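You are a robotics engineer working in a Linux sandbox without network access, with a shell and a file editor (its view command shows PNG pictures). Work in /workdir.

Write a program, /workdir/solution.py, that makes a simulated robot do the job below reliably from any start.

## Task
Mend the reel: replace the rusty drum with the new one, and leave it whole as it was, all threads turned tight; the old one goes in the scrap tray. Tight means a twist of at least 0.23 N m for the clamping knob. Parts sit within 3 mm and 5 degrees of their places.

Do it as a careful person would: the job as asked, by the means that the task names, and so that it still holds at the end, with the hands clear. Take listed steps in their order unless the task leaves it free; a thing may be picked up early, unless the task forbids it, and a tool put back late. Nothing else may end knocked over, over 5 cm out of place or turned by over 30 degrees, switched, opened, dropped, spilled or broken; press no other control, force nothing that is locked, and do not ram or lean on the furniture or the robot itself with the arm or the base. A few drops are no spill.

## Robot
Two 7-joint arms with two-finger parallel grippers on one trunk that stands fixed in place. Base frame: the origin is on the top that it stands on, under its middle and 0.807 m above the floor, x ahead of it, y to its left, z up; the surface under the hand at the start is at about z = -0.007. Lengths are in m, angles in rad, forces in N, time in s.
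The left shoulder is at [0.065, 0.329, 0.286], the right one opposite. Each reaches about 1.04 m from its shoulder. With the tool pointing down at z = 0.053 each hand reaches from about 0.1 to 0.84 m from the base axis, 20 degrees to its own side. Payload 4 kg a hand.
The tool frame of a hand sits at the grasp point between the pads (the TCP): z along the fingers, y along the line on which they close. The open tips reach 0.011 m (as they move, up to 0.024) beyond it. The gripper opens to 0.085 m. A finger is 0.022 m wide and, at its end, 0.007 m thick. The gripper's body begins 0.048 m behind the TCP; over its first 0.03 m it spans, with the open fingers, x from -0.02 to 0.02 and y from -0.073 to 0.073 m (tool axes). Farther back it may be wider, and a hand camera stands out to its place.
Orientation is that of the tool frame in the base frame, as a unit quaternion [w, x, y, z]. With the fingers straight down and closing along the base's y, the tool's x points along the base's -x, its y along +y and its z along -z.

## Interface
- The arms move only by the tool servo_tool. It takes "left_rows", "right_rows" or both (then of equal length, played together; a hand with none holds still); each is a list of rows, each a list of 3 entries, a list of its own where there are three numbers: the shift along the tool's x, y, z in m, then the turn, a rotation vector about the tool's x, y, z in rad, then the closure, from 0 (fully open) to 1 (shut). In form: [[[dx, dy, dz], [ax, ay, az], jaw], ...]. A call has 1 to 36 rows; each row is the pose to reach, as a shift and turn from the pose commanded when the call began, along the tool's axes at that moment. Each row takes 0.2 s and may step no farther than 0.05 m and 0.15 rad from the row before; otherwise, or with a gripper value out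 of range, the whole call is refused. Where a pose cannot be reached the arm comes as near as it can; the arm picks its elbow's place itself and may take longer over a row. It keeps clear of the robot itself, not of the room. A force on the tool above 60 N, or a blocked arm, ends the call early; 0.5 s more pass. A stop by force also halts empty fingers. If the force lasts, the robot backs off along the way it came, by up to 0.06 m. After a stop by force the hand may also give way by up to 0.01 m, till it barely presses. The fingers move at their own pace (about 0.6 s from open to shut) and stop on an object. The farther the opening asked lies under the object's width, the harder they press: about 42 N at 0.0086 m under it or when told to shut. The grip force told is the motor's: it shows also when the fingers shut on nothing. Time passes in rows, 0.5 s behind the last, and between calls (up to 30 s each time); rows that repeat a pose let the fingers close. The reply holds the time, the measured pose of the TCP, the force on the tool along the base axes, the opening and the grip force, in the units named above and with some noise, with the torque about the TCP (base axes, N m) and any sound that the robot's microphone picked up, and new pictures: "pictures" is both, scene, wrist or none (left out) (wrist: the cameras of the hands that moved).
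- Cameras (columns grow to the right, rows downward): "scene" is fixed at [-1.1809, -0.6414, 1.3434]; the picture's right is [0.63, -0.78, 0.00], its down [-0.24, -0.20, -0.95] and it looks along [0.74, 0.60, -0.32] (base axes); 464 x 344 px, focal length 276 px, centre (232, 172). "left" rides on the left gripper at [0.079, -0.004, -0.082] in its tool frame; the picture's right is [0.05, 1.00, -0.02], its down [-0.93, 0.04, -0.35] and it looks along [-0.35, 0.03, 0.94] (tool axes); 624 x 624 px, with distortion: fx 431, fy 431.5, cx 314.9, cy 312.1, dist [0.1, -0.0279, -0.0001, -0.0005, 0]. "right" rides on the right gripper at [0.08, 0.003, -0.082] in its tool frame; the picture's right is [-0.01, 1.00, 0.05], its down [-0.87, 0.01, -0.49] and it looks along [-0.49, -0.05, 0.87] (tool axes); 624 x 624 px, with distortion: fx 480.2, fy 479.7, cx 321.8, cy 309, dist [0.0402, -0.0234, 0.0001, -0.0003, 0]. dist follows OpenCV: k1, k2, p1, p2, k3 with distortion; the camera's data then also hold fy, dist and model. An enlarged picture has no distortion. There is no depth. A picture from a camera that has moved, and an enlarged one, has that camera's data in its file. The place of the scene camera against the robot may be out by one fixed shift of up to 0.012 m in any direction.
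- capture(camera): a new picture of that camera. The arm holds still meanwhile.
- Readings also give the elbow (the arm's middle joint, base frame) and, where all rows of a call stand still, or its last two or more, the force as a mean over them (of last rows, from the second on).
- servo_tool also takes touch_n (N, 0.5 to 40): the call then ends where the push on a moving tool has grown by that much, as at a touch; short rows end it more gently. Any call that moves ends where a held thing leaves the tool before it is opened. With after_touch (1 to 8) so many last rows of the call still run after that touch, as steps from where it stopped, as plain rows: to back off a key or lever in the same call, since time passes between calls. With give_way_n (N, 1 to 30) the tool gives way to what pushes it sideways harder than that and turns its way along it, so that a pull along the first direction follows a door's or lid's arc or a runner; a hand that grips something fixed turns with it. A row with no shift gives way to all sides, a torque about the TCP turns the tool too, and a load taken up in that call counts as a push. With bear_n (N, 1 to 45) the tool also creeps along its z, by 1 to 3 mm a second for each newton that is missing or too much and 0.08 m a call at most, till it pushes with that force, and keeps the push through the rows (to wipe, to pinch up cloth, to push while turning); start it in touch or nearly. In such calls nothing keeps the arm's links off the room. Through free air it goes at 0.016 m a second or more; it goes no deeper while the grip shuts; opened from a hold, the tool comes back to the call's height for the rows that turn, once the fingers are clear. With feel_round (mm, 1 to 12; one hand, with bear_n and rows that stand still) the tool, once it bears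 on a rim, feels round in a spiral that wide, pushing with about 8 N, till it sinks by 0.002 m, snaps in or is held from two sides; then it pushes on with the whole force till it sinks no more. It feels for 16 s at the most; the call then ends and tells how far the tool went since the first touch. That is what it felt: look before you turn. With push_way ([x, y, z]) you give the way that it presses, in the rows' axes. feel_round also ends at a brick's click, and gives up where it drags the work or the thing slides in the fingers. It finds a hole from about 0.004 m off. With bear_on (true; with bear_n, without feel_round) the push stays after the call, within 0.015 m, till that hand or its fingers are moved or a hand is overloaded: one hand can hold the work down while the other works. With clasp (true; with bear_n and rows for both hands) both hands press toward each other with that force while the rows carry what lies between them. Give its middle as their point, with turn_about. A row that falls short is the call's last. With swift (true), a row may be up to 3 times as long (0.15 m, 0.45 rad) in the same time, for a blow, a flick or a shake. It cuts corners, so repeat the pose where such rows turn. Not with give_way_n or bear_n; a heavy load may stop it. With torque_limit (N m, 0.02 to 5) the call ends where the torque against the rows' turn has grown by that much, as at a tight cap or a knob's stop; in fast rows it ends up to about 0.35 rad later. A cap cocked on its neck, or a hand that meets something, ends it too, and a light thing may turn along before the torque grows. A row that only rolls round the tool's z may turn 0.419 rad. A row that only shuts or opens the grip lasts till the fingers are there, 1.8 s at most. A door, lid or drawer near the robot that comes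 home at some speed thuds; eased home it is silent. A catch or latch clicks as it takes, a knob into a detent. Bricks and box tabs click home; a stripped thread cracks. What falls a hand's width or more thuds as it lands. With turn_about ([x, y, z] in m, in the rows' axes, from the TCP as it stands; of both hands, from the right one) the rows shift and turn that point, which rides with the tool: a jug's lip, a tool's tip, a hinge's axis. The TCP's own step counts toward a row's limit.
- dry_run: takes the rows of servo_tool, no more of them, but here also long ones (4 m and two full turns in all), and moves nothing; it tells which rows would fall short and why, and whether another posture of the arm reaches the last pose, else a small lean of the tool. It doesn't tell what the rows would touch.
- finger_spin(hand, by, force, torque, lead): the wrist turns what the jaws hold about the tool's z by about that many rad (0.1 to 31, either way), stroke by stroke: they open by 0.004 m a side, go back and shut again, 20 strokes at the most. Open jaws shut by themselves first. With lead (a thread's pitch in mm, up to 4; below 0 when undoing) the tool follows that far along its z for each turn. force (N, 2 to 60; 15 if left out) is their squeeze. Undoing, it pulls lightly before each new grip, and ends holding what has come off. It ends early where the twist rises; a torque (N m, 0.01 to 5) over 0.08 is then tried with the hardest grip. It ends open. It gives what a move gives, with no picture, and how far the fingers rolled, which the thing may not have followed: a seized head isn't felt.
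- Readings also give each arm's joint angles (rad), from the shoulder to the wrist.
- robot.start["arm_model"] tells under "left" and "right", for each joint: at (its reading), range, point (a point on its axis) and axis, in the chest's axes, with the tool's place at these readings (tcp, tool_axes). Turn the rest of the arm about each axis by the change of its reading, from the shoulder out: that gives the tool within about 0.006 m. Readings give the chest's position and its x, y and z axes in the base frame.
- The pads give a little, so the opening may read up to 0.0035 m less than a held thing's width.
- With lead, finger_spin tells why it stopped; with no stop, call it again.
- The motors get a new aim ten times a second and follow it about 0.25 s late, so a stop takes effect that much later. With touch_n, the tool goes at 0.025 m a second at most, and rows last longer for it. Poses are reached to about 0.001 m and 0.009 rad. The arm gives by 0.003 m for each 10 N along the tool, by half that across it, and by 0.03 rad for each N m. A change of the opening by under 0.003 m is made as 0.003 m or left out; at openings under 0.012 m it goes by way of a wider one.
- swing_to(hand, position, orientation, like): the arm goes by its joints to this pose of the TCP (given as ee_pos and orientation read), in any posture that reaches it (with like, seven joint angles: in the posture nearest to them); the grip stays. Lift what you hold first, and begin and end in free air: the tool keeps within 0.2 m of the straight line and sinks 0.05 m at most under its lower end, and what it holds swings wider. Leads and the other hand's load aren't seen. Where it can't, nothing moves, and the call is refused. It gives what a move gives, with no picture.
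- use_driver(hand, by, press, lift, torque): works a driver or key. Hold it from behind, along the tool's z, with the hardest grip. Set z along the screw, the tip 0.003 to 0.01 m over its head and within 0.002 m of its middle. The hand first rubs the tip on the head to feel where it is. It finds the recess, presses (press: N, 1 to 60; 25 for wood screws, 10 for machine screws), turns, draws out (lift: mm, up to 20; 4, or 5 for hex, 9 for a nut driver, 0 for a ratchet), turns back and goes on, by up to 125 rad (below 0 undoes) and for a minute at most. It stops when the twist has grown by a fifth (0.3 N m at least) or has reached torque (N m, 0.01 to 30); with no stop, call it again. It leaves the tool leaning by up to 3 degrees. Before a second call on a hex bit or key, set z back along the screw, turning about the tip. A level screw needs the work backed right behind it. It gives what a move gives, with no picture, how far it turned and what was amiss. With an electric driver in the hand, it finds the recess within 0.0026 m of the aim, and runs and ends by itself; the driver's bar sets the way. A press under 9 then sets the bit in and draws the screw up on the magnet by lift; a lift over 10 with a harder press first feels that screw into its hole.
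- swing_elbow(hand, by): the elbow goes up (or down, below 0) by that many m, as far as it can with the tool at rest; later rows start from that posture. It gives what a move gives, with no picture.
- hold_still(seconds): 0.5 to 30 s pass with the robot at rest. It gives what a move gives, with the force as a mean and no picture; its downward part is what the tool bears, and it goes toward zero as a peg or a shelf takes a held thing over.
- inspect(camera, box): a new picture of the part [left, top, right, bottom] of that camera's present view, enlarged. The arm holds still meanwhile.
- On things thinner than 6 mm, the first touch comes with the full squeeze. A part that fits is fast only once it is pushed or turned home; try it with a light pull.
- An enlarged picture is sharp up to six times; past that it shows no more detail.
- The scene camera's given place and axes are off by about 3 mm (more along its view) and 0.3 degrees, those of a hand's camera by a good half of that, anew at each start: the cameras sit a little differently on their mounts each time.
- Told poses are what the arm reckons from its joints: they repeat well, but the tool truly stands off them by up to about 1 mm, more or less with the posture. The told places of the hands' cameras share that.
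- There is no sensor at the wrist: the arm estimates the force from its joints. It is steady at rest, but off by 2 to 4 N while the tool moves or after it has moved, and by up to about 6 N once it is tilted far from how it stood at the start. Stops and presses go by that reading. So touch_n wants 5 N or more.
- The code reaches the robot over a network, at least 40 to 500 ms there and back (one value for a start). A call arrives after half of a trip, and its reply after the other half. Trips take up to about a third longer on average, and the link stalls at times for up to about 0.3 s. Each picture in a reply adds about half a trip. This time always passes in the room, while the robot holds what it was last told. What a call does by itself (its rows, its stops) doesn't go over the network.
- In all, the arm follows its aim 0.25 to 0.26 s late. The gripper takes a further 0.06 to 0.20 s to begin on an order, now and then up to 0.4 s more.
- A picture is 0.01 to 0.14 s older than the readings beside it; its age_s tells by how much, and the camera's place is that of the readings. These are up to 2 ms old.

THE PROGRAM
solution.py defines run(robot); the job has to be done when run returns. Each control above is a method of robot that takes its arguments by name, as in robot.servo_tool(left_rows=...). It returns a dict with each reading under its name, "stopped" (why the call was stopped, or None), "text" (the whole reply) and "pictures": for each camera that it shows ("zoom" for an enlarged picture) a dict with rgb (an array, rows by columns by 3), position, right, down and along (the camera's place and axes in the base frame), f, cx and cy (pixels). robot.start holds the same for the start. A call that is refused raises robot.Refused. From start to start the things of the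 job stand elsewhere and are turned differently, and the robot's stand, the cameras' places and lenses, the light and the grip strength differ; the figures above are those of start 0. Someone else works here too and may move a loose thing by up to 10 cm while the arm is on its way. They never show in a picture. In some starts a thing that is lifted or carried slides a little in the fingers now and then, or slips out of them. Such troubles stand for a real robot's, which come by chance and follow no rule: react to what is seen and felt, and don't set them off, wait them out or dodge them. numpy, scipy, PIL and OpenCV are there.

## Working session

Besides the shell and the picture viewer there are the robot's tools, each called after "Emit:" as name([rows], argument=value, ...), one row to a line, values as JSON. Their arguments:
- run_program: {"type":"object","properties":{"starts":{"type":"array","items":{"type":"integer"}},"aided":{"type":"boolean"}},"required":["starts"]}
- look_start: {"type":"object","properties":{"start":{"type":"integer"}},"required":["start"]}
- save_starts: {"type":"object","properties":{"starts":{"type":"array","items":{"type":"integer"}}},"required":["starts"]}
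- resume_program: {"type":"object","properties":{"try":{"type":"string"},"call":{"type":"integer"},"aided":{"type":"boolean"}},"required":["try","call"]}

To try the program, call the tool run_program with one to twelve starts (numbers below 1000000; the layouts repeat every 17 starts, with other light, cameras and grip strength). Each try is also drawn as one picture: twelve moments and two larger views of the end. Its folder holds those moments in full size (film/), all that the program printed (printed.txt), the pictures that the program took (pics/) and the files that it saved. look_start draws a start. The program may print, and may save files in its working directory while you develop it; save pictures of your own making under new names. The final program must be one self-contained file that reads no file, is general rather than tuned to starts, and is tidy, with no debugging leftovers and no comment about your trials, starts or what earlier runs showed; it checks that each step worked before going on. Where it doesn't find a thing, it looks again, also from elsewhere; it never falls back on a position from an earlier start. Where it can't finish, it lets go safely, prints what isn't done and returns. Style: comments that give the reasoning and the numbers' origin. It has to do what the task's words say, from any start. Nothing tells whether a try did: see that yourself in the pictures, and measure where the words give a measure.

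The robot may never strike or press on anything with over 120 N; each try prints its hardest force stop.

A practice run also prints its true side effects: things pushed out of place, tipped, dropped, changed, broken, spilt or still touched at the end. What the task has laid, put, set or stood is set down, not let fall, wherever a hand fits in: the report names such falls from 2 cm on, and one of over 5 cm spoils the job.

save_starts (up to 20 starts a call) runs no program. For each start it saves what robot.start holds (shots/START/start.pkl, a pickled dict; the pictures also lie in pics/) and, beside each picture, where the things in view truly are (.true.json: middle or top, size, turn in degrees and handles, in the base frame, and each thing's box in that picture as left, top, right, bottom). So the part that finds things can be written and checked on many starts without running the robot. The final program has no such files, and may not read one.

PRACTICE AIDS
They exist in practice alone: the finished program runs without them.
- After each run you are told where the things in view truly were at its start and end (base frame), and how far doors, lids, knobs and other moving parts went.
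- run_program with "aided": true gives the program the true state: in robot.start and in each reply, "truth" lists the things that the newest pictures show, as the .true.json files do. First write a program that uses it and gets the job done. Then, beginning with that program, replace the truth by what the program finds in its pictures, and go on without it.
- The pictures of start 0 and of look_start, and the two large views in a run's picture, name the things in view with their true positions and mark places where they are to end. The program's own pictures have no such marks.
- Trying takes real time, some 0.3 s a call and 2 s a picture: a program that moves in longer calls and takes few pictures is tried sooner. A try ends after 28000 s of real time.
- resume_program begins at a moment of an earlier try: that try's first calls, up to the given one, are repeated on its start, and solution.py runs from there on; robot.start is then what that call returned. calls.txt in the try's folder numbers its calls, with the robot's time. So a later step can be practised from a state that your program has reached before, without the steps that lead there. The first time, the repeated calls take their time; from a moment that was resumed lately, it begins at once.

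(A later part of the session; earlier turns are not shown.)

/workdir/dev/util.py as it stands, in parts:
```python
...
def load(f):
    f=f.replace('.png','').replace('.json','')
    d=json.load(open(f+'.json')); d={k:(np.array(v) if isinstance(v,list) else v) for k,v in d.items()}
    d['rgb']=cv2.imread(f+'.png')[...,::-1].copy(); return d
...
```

```bash
cd /workdir; ls; ls dev runs; cat dev/base.py; cat dev/util.py; cat dev/mont.py
```

```text
dev
pics
runs
shots
solution.py
start0
dev:
base.py
e1.py
e10.py
e2.py
e3.py
e4.py
e5.py
e6.py
e7.py
e8.py
e9.py
e9h.py
mont.py
util.py

runs:
002_start9
004_start1
005_start9
006_start1
007_start1
008_start1
009_start1
010_start1
011_start1
012_start1
013_start1
014_start1
015_start1
016_start1
017_start1
018_start1
019_start1
import numpy as np, cv2, pickle, time
from scipy.spatial.transform import Rotation as Rot

def quat_to_R(q):
    return Rot.from_quat([q[1], q[2], q[3], q[0]]).as_matrix()
def R_to_quat(R):
    q = Rot.from_matrix(R).as_quat(); return [float(q[3]), float(q[0]), float(q[1]), float(q[2])]
def Rz(a): return Rot.from_rotvec([0, 0, a]).as_matrix()
def Ry(a): return Rot.from_rotvec([0, a, 0]).as_matrix()
def Rx(a): return Rot.from_rotvec([a, 0, 0]).as_matrix()
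DOWN = np.diag([-1., 1., -1.])
def down(yaw=0., tilt=0.): return Rz(yaw) @ DOWN @ Ry(tilt)

class Arm:
    def __init__(s, robot, hand):
        s.r = robot; s.h = hand; s.last = robot.start; s.sync(); s.jaw = 0.
    def sync(s):
        s.p = s.pos(); s.R = s.rot()
    def pos(s): return np.array(s.last[s.h + '_ee_pos'])
    def rot(s): return quat_to_R(s.last[s.h + '_orientation'])
    def q(s): return np.array(s.last[s.h + '_joint angles'])
    def brief(s):
        l = s.last; h = s.h
        return f"t={l['t']} p={l[h+'_ee_pos']} cmd={np.round(s.p,4).tolist()} rot={np.round(Rot.from_matrix(s.rot()@DOWN.T).as_rotvec(),3).tolist()} F={l[h+'_force']} T={l[h+'_ft_torque']} w={l[h+'_width']} g={l[h+'_finger_force']} stop={l['stopped']} q={l[h+'_joint angles']}"
    def rows(s, p, R, jaw, step=0.04, astep=0.13):
        d = s.R.T @ (np.array(p) - s.p); rv = Rot.from_matrix(s.R.T @ R).as_rotvec()
        n = max(1, int(np.ceil(max(np.linalg.norm(d) / step, np.linalg.norm(rv) / astep))))
        return [[(d * k / n).tolist(), (rv * k / n).tolist(), jaw] for k in range(1, n + 1)]
    def move(s, p=None, R=None, jaw=None, step=0.04, astep=0.13, hold=0, **kw):
        p = s.p if p is None else np.array(p, float); R = s.R if R is None else R
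        if jaw is not None: s.jaw = jaw
        while True:
            rows = s.rows(p, R, s.jaw, step, astep); rows += [rows[-1]] * hold
            part = rows[:36]
            s.last = s.r.servo_tool(**{s.h + '_rows': part}, **kw)
            if s.last['stopped']:
                s.sync(); print('STOP', s.last['stopped']); return s.last
            s.p = s.p + s.R @ np.array(part[-1][0]); s.R = s.R @ Rot.from_rotvec(part[-1][1]).as_matrix()
            if len(rows) <= 36: return s.last
    def cap(s, name=None):
        r = s.r.capture(camera=s.h)
        if name: pickle.dump(dict(r), open(name + '.pkl', 'wb'))
        return r
def truth(robot, *reps):
    T = {}
    for r in (robot.start,) + reps:
        t = r.get('truth')
        if t is None: continue
        if isinstance(t, dict): t = t.get('things', t)
        for x in t: T[x['name']] = x
    return T

Z = np.array([0, 0, 1.])
SH = {'left': np.array([0.06, 0.33, 0.2857]), 'right': np.array([0.06, -0.33, 0.2857])}
L1, L2, L3 = 0.4208, 0.3144, 0.3095
def wrap(a): return (a + np.pi) % (2 * np.pi) - np.pi
def posture(h, p, R):
    t = R[:, 2]; w = p - L3 * t - SH[h]; d = np.linalg.norm(w)
    az = np.arctan2(w[1], w[0]); rad = np.array([np.cos(az), np.sin(az), 0]); n = np.cross(Z, rad)
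    q4 = np.arccos(np.clip((d * d - L1 ** 2 - L2 ** 2) / (2 * L1 * L2), -1, 1))
    q2 = np.arctan2(w @ rad, w[2]) - np.arctan2(L2 * np.sin(q4), L1 + L2 * np.cos(q4))
    f = np.sin(q2 + q4) * rad + np.cos(q2 + q4) * Z
    a6 = np.cross(f, t); q6 = np.arctan2(np.linalg.norm(a6), f @ t); a6 /= np.linalg.norm(a6)
    q5 = np.arctan2(np.cross(n, a6) @ f, n @ a6); x0 = np.cross(t, a6)
    q7 = np.arctan2(np.cross(x0, R[:, 0]) @ t, x0 @ R[:, 0])
    s = 1 if h == 'left' else -1
    return np.array([-s * az, q2, 0, q4, s * q5, q6, s * q7])
def swing(A, p, R):
    p = np.array(p, float); q = posture(A.h, p, R)
    A.last = A.r.swing_to(hand=A.h, position=p.tolist(), orientation=R_to_quat(R), like=q.tolist())
    A.p = p; A.R = R
    print('swing', np.round(q, 2), A.brief(), extra(A.last))
def cam(a, tilt=0.):
    "tool pointing down with the camera toward azimuth a"
    return down(a - np.pi, tilt)
def extra(r):
    skip = ('t:', 'left_', 'right_', 'chest', 'head', 'left joints', 'right joints')
    return [l for l in r['text'].split('\n') if not l.startswith(skip)]
def jaw(w): return float(np.clip(1 - w / 0.085, 0, 1))
def show(r, *names):
    for x in r['truth']:
        if any(n in x['name'] for n in names): print('   TRUE', x['name'], x['centre'], x['size'], x['yaw'], x['tilt'], x['foot_top_z'])

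def to_polar(h, p, R):
    t = R[:, 2]; w = p - L3 * t - SH[h]; az = np.arctan2(w[1], w[0])
    Rl = Rz(-az) @ R; ax = np.cross(-Z, Rl[:, 2]); sn = np.linalg.norm(ax)
    lean = ax * (np.arctan2(sn, -Rl[2, 2]) / sn if sn > 1e-9 else 0)
    x = Rot.from_rotvec(-lean).apply(Rl[:, 0])
    return np.array([az, np.hypot(w[0], w[1]), p[2], lean[0], lean[1], np.arctan2(x[1], x[0])])
def from_polar(h, v):
    R = Rz(v[0]) @ Rot.from_rotvec([v[3], v[4], 0]).as_matrix() @ cam(v[5])
    p = SH[h] + v[1] * np.array([np.cos(v[0]), np.sin(v[0]), 0]) + L3 * R[:, 2]; p[2] = v[2]
    return p, R
def go(s, p=None, R=None, jaw=None, step=0.03, astep=0.13, hold=0, **kw):
    p = s.p if p is None else np.array(p, float); R = s.R if R is None else R
    if jaw is not None: s.jaw = jaw
    a, b = to_polar(s.h, s.p, s.R), to_polar(s.h, p, R)
    q7 = s.q()[6] * (1 if s.h == 'right' else -1); a[5] = q7 + wrap(a[5] - q7)
    fine = [from_polar(s.h, a + (b - a) * u) for u in np.linspace(0, 1, 21)]
    n = 20 * max(max(np.linalg.norm(x[0] - y[0]) / step, Rot.from_matrix(x[1].T @ y[1]).magnitude() / astep) for x, y in zip(fine, fine[1:]))
    n = max(1, int(np.ceil(n - 1e-6)))
    way = [from_polar(s.h, a + (b - a) * k / n) for k in range(1, n + 1)]; way += [way[-1]] * hold
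    for i in range(0, len(way), 36):
        part = way[i:i + 36]
        rows = [[(s.R.T @ (q - s.p)).tolist(), Rot.from_matrix(s.R.T @ Q).as_rotvec().tolist(), s.jaw] for q, Q in part]
        s.last = s.r.servo_tool(**{s.h + '_rows': rows}, **kw)
        if s.last['stopped']:
            if "row's line" in s.last['stopped']:
                d = part[-1][0] - s.p; s.p = s.p + d * ((s.pos() - s.p) @ d) / (d @ d + 1e-12); return s.last
            if 'feel_round' in kw or 'torque_limit' in kw: s.sync(); return s.last
            raise RuntimeError(s.brief() + str(extra(s.last)))
        if 'out of reach' in s.last['text']: raise RuntimeError(s.brief() + str(extra(s.last)))
        s.p, s.R = part[-1]
    return s.last
Arm.move = go
def brief(s):
    l = s.last; h = s.h
    return f"t={l['t']} p={l[h+'_ee_pos']} err={np.round(1000*(s.pos()-s.p),1).tolist()} rot={np.round(Rot.from_matrix(s.rot()@s.R.T).as_rotvec(),3).tolist()} F={l[h+'_force']} T={l[h+'_ft_torque']} w={l[h+'_width']} g={l[h+'_finger_force']} q37={l[h+'_joint angles'][2]},{l[h+'_joint angles'][6]} {'STOP' if l['stopped'] else ''}"
Arm.brief = brief
def extra(r):
    skip = ('t:', 'left_', 'right_', 'chest', 'head', 'left joints', 'right joints', 'stops so')
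    return [l for l in r['text'].split('\n') if not l.startswith(skip) and "row's line" not in l]
def tip(w): return 0.0105 + np.sqrt(0.05705**2 - (w/2 - 0.0051)**2) - 0.043
import json, cv2, numpy as np, glob, pickle
def load(f):
    f=f.replace('.png','').replace('.json','')
    d=json.load(open(f+'.json')); d={k:(np.array(v) if isinstance(v,list) else v) for k,v in d.items()}
    d['rgb']=cv2.imread(f+'.png')[...,::-1].copy(); return d
def ray(p,u,v):
    K=np.array([[p['f'],0,p['cx']],[0,p.get('fy',p['f']),p['cy']],[0,0,1.]])
    x=cv2.undistortPoints(np.array([[[u,v]]],float),K,np.array(p.get('dist',np.zeros(5)),float))[0,0]
    return p['right']*x[0]+p['down']*x[1]+p['along']
import sys,cv2,numpy as np
out=sys.argv[1]; cols=int(sys.argv[2]); sz=int(sys.argv[3]); fs=sys.argv[4:]
ims=[]
for f in fs:
    im=cv2.imread(f); h,w=im.shape[:2]; k=sz/max(h,w)
    im=cv2.resize(im,None,fx=k,fy=k,interpolation=cv2.INTER_AREA if k<1 else cv2.INTER_CUBIC)
    c=np.zeros((sz,sz,3),np.uint8); c[:im.shape[0],:im.shape[1]]=im[:sz,:sz]
    cv2.putText(c,'/'.join(f.split('/')[-3:]).replace('/pics','')[-36:],(3,12),0,0.4,(0,255,255),1)
    ims.append(c)
while len(ims)%cols: ims.append(np.zeros_like(ims[0]))
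cv2.imwrite(out,np.vstack([np.hstack(ims[i:i+cols]) for i in range(0,len(ims),cols)]))
```

```bash
cd /workdir; cat dev/e6.py; ls runs/011_start1/pics | grep png | head -250 | tr '\n' ' '; ls shots shots/1 shots/1/pics; cat shots/1/pics/*scene*.true.json | head -c 3000
```

```text
def run(robot):
    A = Arm(robot, 'right'); A.jaw = 0.0
    c = np.array([0.2187, -0.0548]); yaw = np.radians(-107) + np.pi
    def settle(p, R):
        for i in range(2):
            dp = np.array(p) - A.pos(); dR = R @ A.rot().T
            A.move(A.p + dp, dR @ A.R)
        A.p = np.array(p, float); A.R = R
    def lower(z, **kw):
        A.move([A.p[0], A.p[1], z], step=0.002, touch_n=6, **kw); print('lower', z, A.brief(), extra(A.last))
    A.move([c[0], c[1], 0.14], cam(yaw)); settle([c[0], c[1], 0.14], cam(yaw))
    A.move([0.355, -0.241, 0.1], jaw=jaw(0.068)); A.cap(); A.move([0.355, -0.241, 0.06]); settle([0.355, -0.241, 0.06], cam(yaw)); A.cap()
    lower(0.010 + tip(0.051)); A.move(jaw=jaw(0.04), hold=2); A.move([0.355, -0.241, 0.11], step=0.01); A.cap()
    for off in (0.003, 0.002, 0.001, 0):
        p = [c[0] + off, c[1], 0.10]; A.move(p); settle(p, cam(yaw)); show(A.cap(), 'new', 'frame')
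        lower(0.08); show(A.cap(), 'new', 'frame')
        if not A.last['stopped']: break
        A.move(p)
    lower(0.024); A.move(jaw=jaw(0.066), hold=2); A.move([A.p[0], A.p[1], 0.11]); r = A.cap(); show(r, 'new', 'frame')
    c = np.array(truth(robot, r)['reel frame']['centre'][:2])
    # spool
    A.move([0.36, -0.13, 0.09], jaw=jaw(0.045)); settle([0.36, -0.13, 0.09], cam(yaw)); A.cap(); lower(0.0466); A.move(jaw=jaw(0.018), hold=2); A.move([0.36, -0.13, 0.125], step=0.01)
    p = [c[0], c[1], 0.125]; A.move(p); settle(p, cam(yaw)); show(A.cap(), 'spool', 'frame'); lower(0.062)
    A.move(jaw=jaw(0.045), hold=2); A.move([A.p[0], A.p[1], 0.11]); r = A.cap(); show(r, 'spool', 'frame')
    # plate: first onto the flat bench, then up again
    A.move([0.36, 0.0, 0.09], jaw=jaw(0.062)); settle([0.36, 0.0, 0.09], cam(yaw)); A.cap(); lower(0.012 + tip(0.048)); A.move(jaw=jaw(0.04), hold=2); print(A.brief())
    A.move([0.36, 0.0, 0.06]); A.move([0.43, 0.03, 0.06]); lower(0.015); A.move(jaw=jaw(0.062), hold=2); A.move([0.43, 0.03, 0.07]); show(A.cap(), 'plate')
    A.move(jaw=jaw(0.056)); lower(0.015); z = A.pos()[2]; A.move([A.p[0], A.p[1], z + tip(0.048) - tip(0.056) + 0.0005]); print(A.brief())
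    A.move(jaw=jaw(0.04), hold=2); print(A.brief()); A.move([0.43, 0.03, 0.11], step=0.01); print(A.brief()); show(A.cap(), 'plate')
    p = [c[0], c[1], 0.10]; A.move(p); settle(p, cam(yaw)); r = A.cap(); show(r, 'plate', 'frame')
    T = truth(robot, r); d = np.array(T['reel frame']['centre']) - T['side plate']['centre']; d[2] = 0; settle(A.p + d, A.R); lower(0.07)
    A.move(jaw=jaw(0.062), hold=2); A.move([A.p[0], A.p[1], 0.11]); r = A.cap(); show(r, 'plate', 'frame')
    A.move([0.36, 0.0, 0.09], jaw=jaw(0.05)); settle([0.36, 0.0, 0.07], cam(yaw)); A.cap(); lower(0.028); A.move(jaw=jaw(0.02), hold=2); print(A.brief())
    A.move([0.36, 0.0, 0.105]); p = [c[0], c[1], 0.105]; A.move(p); settle(p, cam(yaw)); show(A.cap(), 'knob', 'frame'); lower(0.08); show(A.cap(), 'knob', 'frame')
100_right.png 102_right.png 104_right.png 106_right.png 108_right.png 109_zoom.png 115_right.png 117_right.png 119_right.png 125_right.png 128_right.png 130_right.png 132_right.png 134_right.png 137_right.png 138_zoom.png 143_right.png 145_right.png 147_right.png 153_right.png 156_right.png 158_right.png 160_right.png 162_right.png 164_right.png 165_zoom.png 171_right.png 173_right.png 175_right.png 181_right.png 184_right.png 186_right.png 188_right.png 190_right.png 192_right.png 193_zoom.png 198_right.png shots:
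0
1
10
1001
1002
1003
11
12
13
14
15
16
17
18
19
2
25
26
3
34
35
36
4
42
43
5
6
7
8
9

shots/1:
pics
start.pkl

shots/1/pics:
000_left.json
000_left.png
000_left.true.json
000_right.json
000_right.png
000_right.true.json
000_scene.json
000_scene.png
000_scene.true.json
{"time_s": 0.0, "things": [{"name": "reel frame", "centre": [0.217, -0.054, 0.034], "size": [0.162, 0.099, 0.069], "yaw": -111.0, "tilt": 0, "foot_top_z": [0.0, 0.069], "box": [239, 158, 283, 195]}, {"name": "new drum", "centre": [0.355, -0.241, 0.015], "size": [0.051, 0.051, 0.015], "yaw": 124.0, "tilt": 0, "foot_top_z": [0.007, 0.022], "box": [302, 150, 314, 162]}, {"name": "strap spool", "centre": [0.217, -0.054, 0.035], "size": [0.09, 0.09, 0.032], "yaw": -111.0, "tilt": 0, "foot_top_z": [0.019, 0.051], "box": [251, 163, 273, 184]}, {"name": "side plate", "centre": [0.217, -0.054, 0.053], "size": [0.141, 0.048, 0.003], "yaw": -111.0, "tilt": 0, "foot_top_z": [0.052, 0.054], "box": [246, 158, 280, 185]}, {"name": "clamping knob", "centre": [0.217, -0.054, 0.063], "size": [0.032, 0.032, 0.017], "yaw": 2.0, "tilt": 0, "foot_top_z": [0.055, 0.072], "box": [259, 166, 268, 174]}, {"name": "reel scrap", "top": [0.281, 0.229, 0.004], "size": [0.138, 0.122], "yaw": -90.0}, {"name": "reel leaflet", "centre": [0.633, -0.023, 0.267], "size": [0.42, 0.193, 0.265], "yaw": -87.0, "tilt": 0, "foot_top_z": [0.135, 0.4], "box": [225, 0, 358, 102]}, {"name": "leaflet riser", "centre": [0.615, -0.024, 0.067], "size": [0.5, 0.22, 0.135], "yaw": -87.0, "tilt": 0, "foot_top_z": [0.0, 0.135], "box": [214, 58, 331, 129]}, {"name": "reel parts board", "centre": [0.345, -0.311, 0.008], "size": [0.238, 0.2, 0.017], "yaw": -106.0, "tilt": 0, "foot_top_z": [0.0, 0.017], "box": [289, 134, 355, 194]}, {"name": "label roll lid", "centre":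 [0.67, -0.362, 0.094], "handles": [[0.625, -0.363, 0.101]], "moves": "turns", "axis": [-0.03, 1.0, 0.0], "pivot": [0.717, -0.36, 0.098], "now": -0.0, "shut_open": [0.0, 100.0]}, {"name": "postage label printer", "centre": [0.625, -0.363, 0.044], "size": [0.117, 0.198, 0.09], "yaw": -88.0, "tilt": 0, "foot_top_z": [0.0, 0.089], "box": [326, 85, 358, 127]}, {"name": "scrap tray", "centre": [0.281, 0.229, 0.014], "size": [0.144, 0.128, 0.029], "yaw": -90.0, "tilt": 0, "foot_top_z": [0.0, 0.029], "box": [182, 132, 221, 165]}, {"name": "punch lever", "centre": [0.635, 0.442, 0.283], "handles": [[0.619, 0.442, 0.327]], "moves": "turns", "axis": [0.03, -1.0, 0.0], "pivot": [0.7, 0.444, 0.105], "now": -0.0, "shut_open": [0.0, 60.0], "box": [142, 11, 192, 60]}]}
```

```bash
cd /workdir; python dev/mont.py /tmp/m.png 4 420 $(for i in 0 3 8 14; do ls shots/$i/pics/*scene.png; done) $(for i in 0 3 8 14; do ls shots/$i/pics/*right.png; done) $(for i in 0 3 8 14; do ls shots/$i/pics/*left.png; done)
```

```text
(no output)
```

View /tmp/m.png

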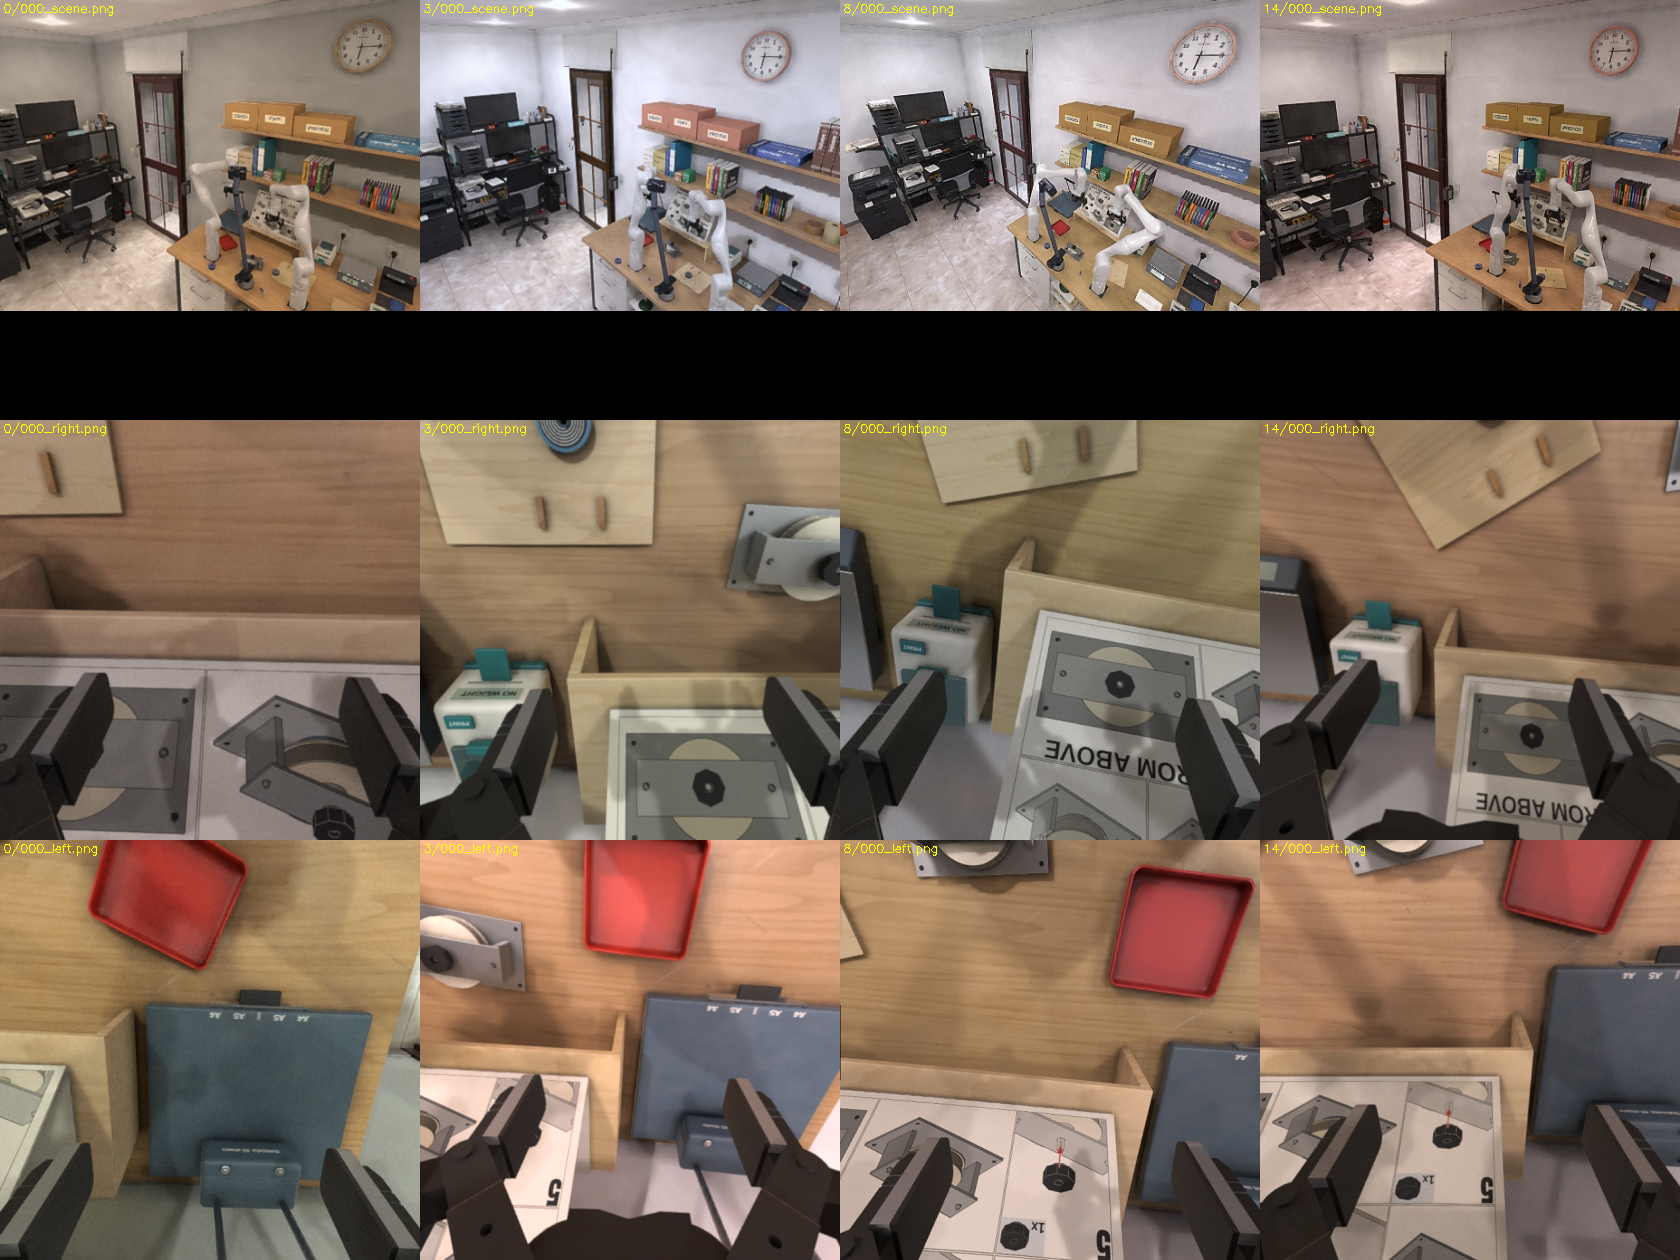

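```bash
cd /workdir/runs/011_start1/pics; python /workdir/dev/mont.py /tmp/m.png 5 390 100_right.png 104_right.png 109_zoom.png 117_right.png 119_right.png 128_right.png 132_right.png 138_zoom.png 145_right.png 147_right.png 156_right.png 160_right.png 165_zoom.png 173_right.png 175_right.png 184_right.png 188_right.png 190_right.png 193_zoom.png 198_right.png; cat 100_right.json; cat 109_zoom.json
```

```text
{"position": [0.1442, -0.0316, 0.1821], "right": [0.3047, 0.9516, 0.0398], "down": [0.8524, -0.291, 0.4345], "along": [0.425, -0.0985, -0.8998], "f": 408.5, "cx": 305.3, "cy": 302.3, "fy": 408.5, "dist": [0.068, -0.0152, 0.0009, -0.0001, 0], "model": "radial", "age_s": 0.03}{"position": [0.3828, -0.1061, 0.1032], "right": [-0.2846, -0.9578, 0.0403], "down": [-0.4649, 0.1747, 0.8679], "along": [-0.8383, 0.2283, -0.495], "f": 1025.8, "cx": 287.9, "cy": 330.2, "age_s": 0.037}
```

View /tmp/m.png

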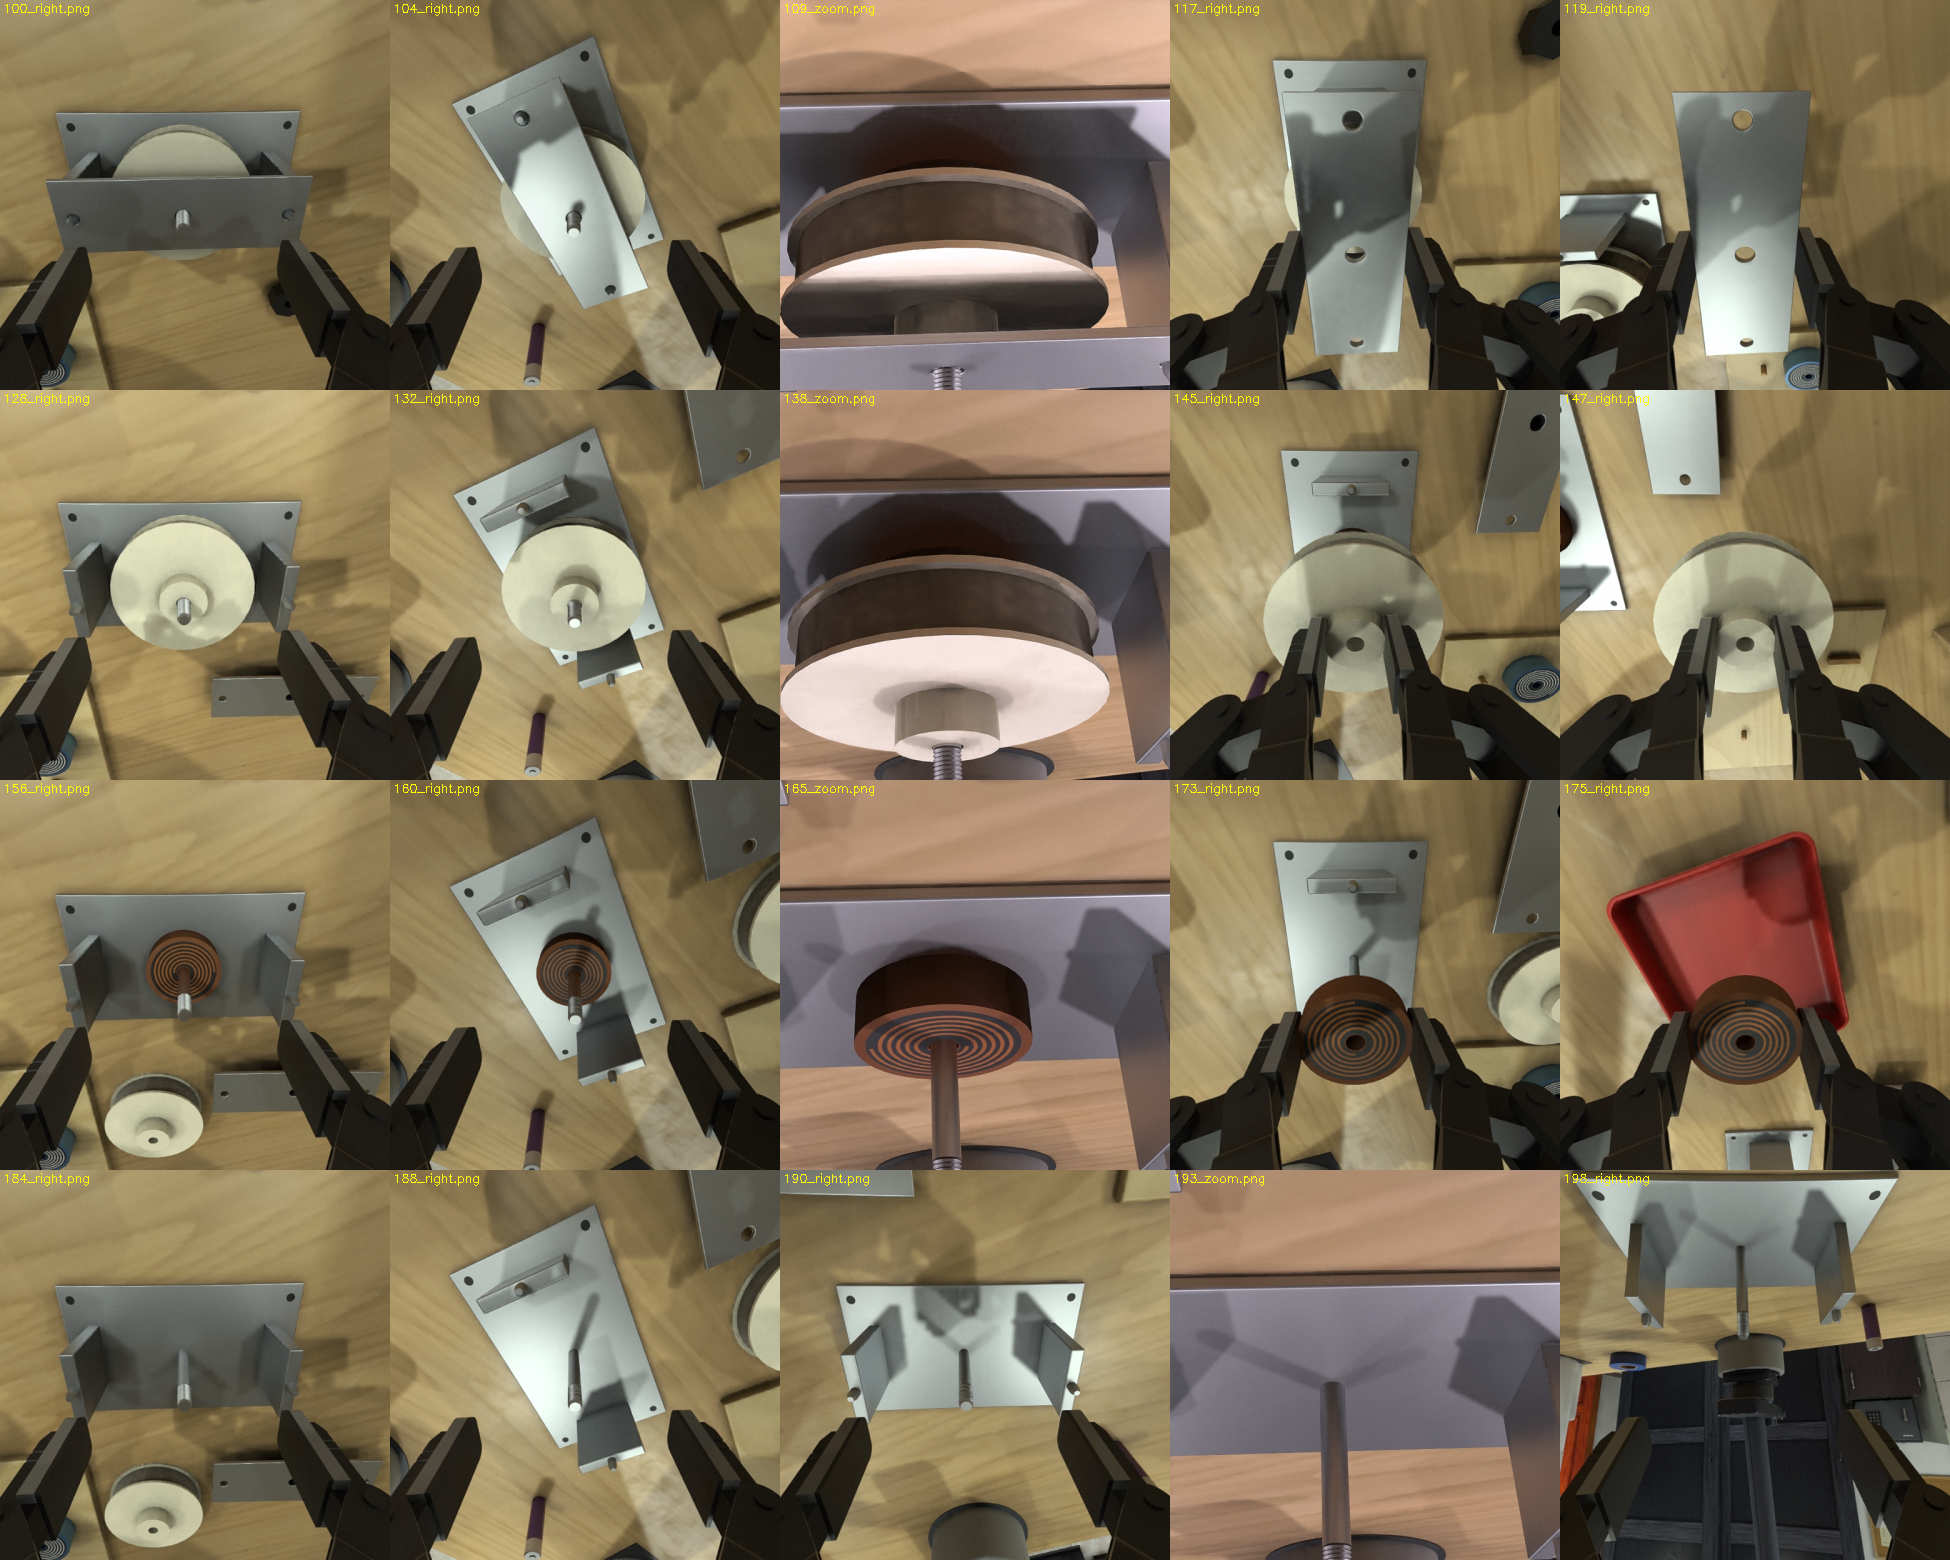

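```bash
cd /workdir; cat > dev/layouts.py <<'E'
import json,glob,numpy as np,cv2,pickle
L={}
for d in glob.glob('shots/*'):
    s=int(d.split('/')[1]); T=L.setdefault(s%17,{})
    for f in glob.glob(d+'/pics/*.true.json'):
        for t in json.load(open(f))['things']: T.setdefault(t['name'],t)
pickle.dump(L,open('dev/layouts.pkl','wb'))
ims=[]
for k in range(17):
    im=np.full((300,480,3),255,np.uint8); P=lambda x,y:(int(240-y*330),int(270-x*330))
    for n,t in L[k].items():
        if 'size' not in t or 'centre' not in t: continue
        a=np.radians(t['yaw']); u=np.array([np.cos(a),np.sin(a)]); v=np.array([-u[1],u[0]]); c=np.array(t['centre'][:2])
        pts=np.array([P(*(c+i*u*t['size'][0]/2+j*v*t['size'][1]/2)) for i,j in((1,1),(1,-1),(-1,-1),(-1,1))])
        col=(0,0,255) if 'tray' in n else (255,0,0) if 'new' in n else (0,150,200) if 'board' in n else (0,160,0) if t['foot_top_z'][1]>0.08 else (0,0,0)
        cv2.polylines(im,[pts],True,col,1)
    for y in(.33,-.33):
        cv2.circle(im,P(.06,y),15,(120,120,120),-1); cv2.circle(im,P(.06,y),int(.25*330),(200,200,200),1); cv2.circle(im,P(.06,y),int(.71*330),(200,200,200),1)
    cv2.line(im,P(.4,.7),P(.4,-.7),(220,200,220),1); cv2.circle(im,P(0,0),15,(120,120,120),-1)
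    cv2.putText(im,str(k),(5,20),0,.7,(0,0,0),2); cv2.rectangle(im,(0,0),(479,299),(0,0,0)); ims.append(im)
    T=L[k]; print(k,[ (n[:7],T[n]['foot_top_z']) for n in('reel frame','strap spool','side plate','clamping knob','new drum') if n in T], T['reel frame']['size'], T['strap spool']['size'], T['new drum']['size'], T['side plate']['size'])
print(set(n for T in L.values() for n in T))
while len(ims)%4: ims.append(ims[0]*0)
cv2.imwrite('/tmp/m.png',np.vstack([np.hstack(ims[i:i+4]) for i in range(0,len(ims),4)]))
E
python dev/layouts.py
```

```text
0 [('reel fr', [-0.007, 0.065]), ('strap s', [0.013, 0.046]), ('side pl', [0.047, 0.05]), ('new dru', [0.001, 0.017])] [0.167, 0.102, 0.071] [0.092, 0.092, 0.033] [0.053, 0.053, 0.016] [0.146, 0.049, 0.003]
1 [('reel fr', [0.0, 0.069]), ('strap s', [0.019, 0.051]), ('side pl', [0.052, 0.054]), ('clampin', [0.055, 0.072]), ('new dru', [0.007, 0.022])] [0.162, 0.099, 0.069] [0.09, 0.09, 0.032] [0.051, 0.051, 0.015] [0.141, 0.048, 0.003]
2 [('reel fr', [-0.004, 0.065]), ('strap s', [0.015, 0.047]), ('side pl', [0.048, 0.051]), ('clampin', [0.051, 0.069]), ('new dru', [0.004, 0.019])] [0.161, 0.099, 0.069] [0.089, 0.089, 0.032] [0.051, 0.051, 0.015] [0.14, 0.047, 0.003]
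3 [('reel fr', [-0.004, 0.065]), ('strap s', [0.015, 0.047]), ('side pl', [0.047, 0.05]), ('clampin', [0.05, 0.067]), ('new dru', [0.003, 0.018])] [0.162, 0.099, 0.069] [0.089, 0.089, 0.032] [0.051, 0.051, 0.015] [0.141, 0.048, 0.003]
4 [('reel fr', [-0.007, 0.064]), ('strap s', [0.013, 0.046]), ('side pl', [0.046, 0.049]), ('new dru', [0.001, 0.017])] [0.165, 0.101, 0.07] [0.091, 0.091, 0.033] [0.052, 0.052, 0.016] [0.143, 0.048, 0.003]
5 [('reel fr', [-0.007, 0.061]), ('strap s', [0.012, 0.044]), ('side pl', [0.044, 0.047]), ('clampin', [0.047, 0.064]), ('new dru', [0.0, 0.015])] [0.159, 0.097, 0.068] [0.088, 0.088, 0.032] [0.051, 0.051, 0.015] [0.139, 0.047, 0.003]
6 [('reel fr', [-0.003, 0.066]), ('strap s', [0.016, 0.048]), ('side pl', [0.049, 0.052]), ('new dru', [0.004, 0.02])] [0.163, 0.1, 0.07] [0.09, 0.09, 0.033] [0.052, 0.052, 0.015] [0.142, 0.048, 0.003]
7 [('reel fr', [-0.006, 0.065]), ('strap s', [0.013, 0.047]), ('side pl', [0.047, 0.05]), ('clampin', [0.05, 0.068]), ('new dru', [0.002, 0.017])] [0.166, 0.102, 0.071] [0.092, 0.092, 0.033] [0.053, 0.053, 0.016] [0.145, 0.049, 0.003]
8 [('reel fr', [-0.007, 0.062]), ('strap s', [0.012, 0.045]), ('side pl', [0.045, 0.048]), ('clampin', [0.048, 0.065]), ('new dru', [0.0, 0.016])] [0.163, 0.1, 0.07] [0.09, 0.09, 0.033] [0.052, 0.052, 0.015] [0.142, 0.048, 0.003]
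9 [('reel fr', [-0.001, 0.067]), ('strap s', [0.018, 0.05]), ('side pl', [0.05, 0.053]), ('clampin', [0.055, 0.072]), ('new dru', [0.007, 0.022])] [0.16, 0.098, 0.068] [0.088, 0.088, 0.032] [0.051, 0.051, 0.015] [0.139, 0.047, 0.003]
10 [('reel fr', [-0.009, 0.063]), ('strap s', [0.011, 0.044]), ('side pl', [0.045, 0.048]), ('clampin', [0.049, 0.066]), ('new dru', [-0.001, 0.015])] [0.169, 0.103, 0.072] [0.093, 0.093, 0.034] [0.054, 0.054, 0.016] [0.147, 0.05, 0.003]
11 [('reel fr', [-0.009, 0.059]), ('strap s', [0.01, 0.042]), ('side pl', [0.043, 0.045]), ('clampin', [0.045, 0.062]), ('new dru', [-0.001, 0.014])] [0.16, 0.098, 0.068] [0.088, 0.088, 0.032] [0.051, 0.051, 0.015] [0.139, 0.047, 0.003]
12 [('reel fr', [0.0, 0.069]), ('strap s', [0.019, 0.051]), ('side pl', [0.052, 0.055]), ('clampin', [0.055, 0.073]), ('new dru', [0.007, 0.023])] [0.162, 0.099, 0.069] [0.09, 0.09, 0.032] [0.051, 0.051, 0.015] [0.141, 0.048, 0.003]
13 [('reel fr', [-0.007, 0.062]), ('strap s', [0.012, 0.044]), ('side pl', [0.044, 0.047]), ('new dru', [0.0, 0.016])] [0.161, 0.098, 0.069] [0.089, 0.089, 0.032] [0.051, 0.051, 0.015] [0.14, 0.047, 0.003]
14 [('reel fr', [-0.009, 0.062]), ('strap s', [0.011, 0.044]), ('side pl', [0.045, 0.048]), ('new dru', [-0.001, 0.015])] [0.167, 0.102, 0.071] [0.092, 0.092, 0.033] [0.053, 0.053, 0.016] [0.145, 0.049, 0.003]
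15 [('reel fr', [-0.006, 0.066]), ('strap s', [0.014, 0.048]), ('side pl', [0.048, 0.051]), ('clampin', [0.053, 0.071]), ('new dru', [0.002, 0.018])] [0.17, 0.104, 0.072] [0.094, 0.094, 0.034] [0.054, 0.054, 0.016] [0.148, 0.05, 0.003]
16 [('reel fr', [-0.007, 0.06]), ('strap s', [0.011, 0.043]), ('side pl', [0.043, 0.046]), ('clampin', [0.047, 0.064]), ('new dru', [0.0, 0.015])] [0.158, 0.096, 0.067] [0.087, 0.087, 0.032] [0.05, 0.05, 0.015] [0.137, 0.046, 0.003]
{'postage label printer plug', 'postage label printer print button', 'reel scrap', 'reel frame', 'reel parts board', 'punch lever', 'leaflet riser', 'strap spool', 'clamping knob', 'postage label printer cord', 'new drum', 'postal scale', 'side plate', 'label roll lid', 'scrap tray', 'reel leaflet', 'alkaline battery', 'punch waste drawer', 'postage label printer', 'punch pins', 'heavy hole punch'}
```

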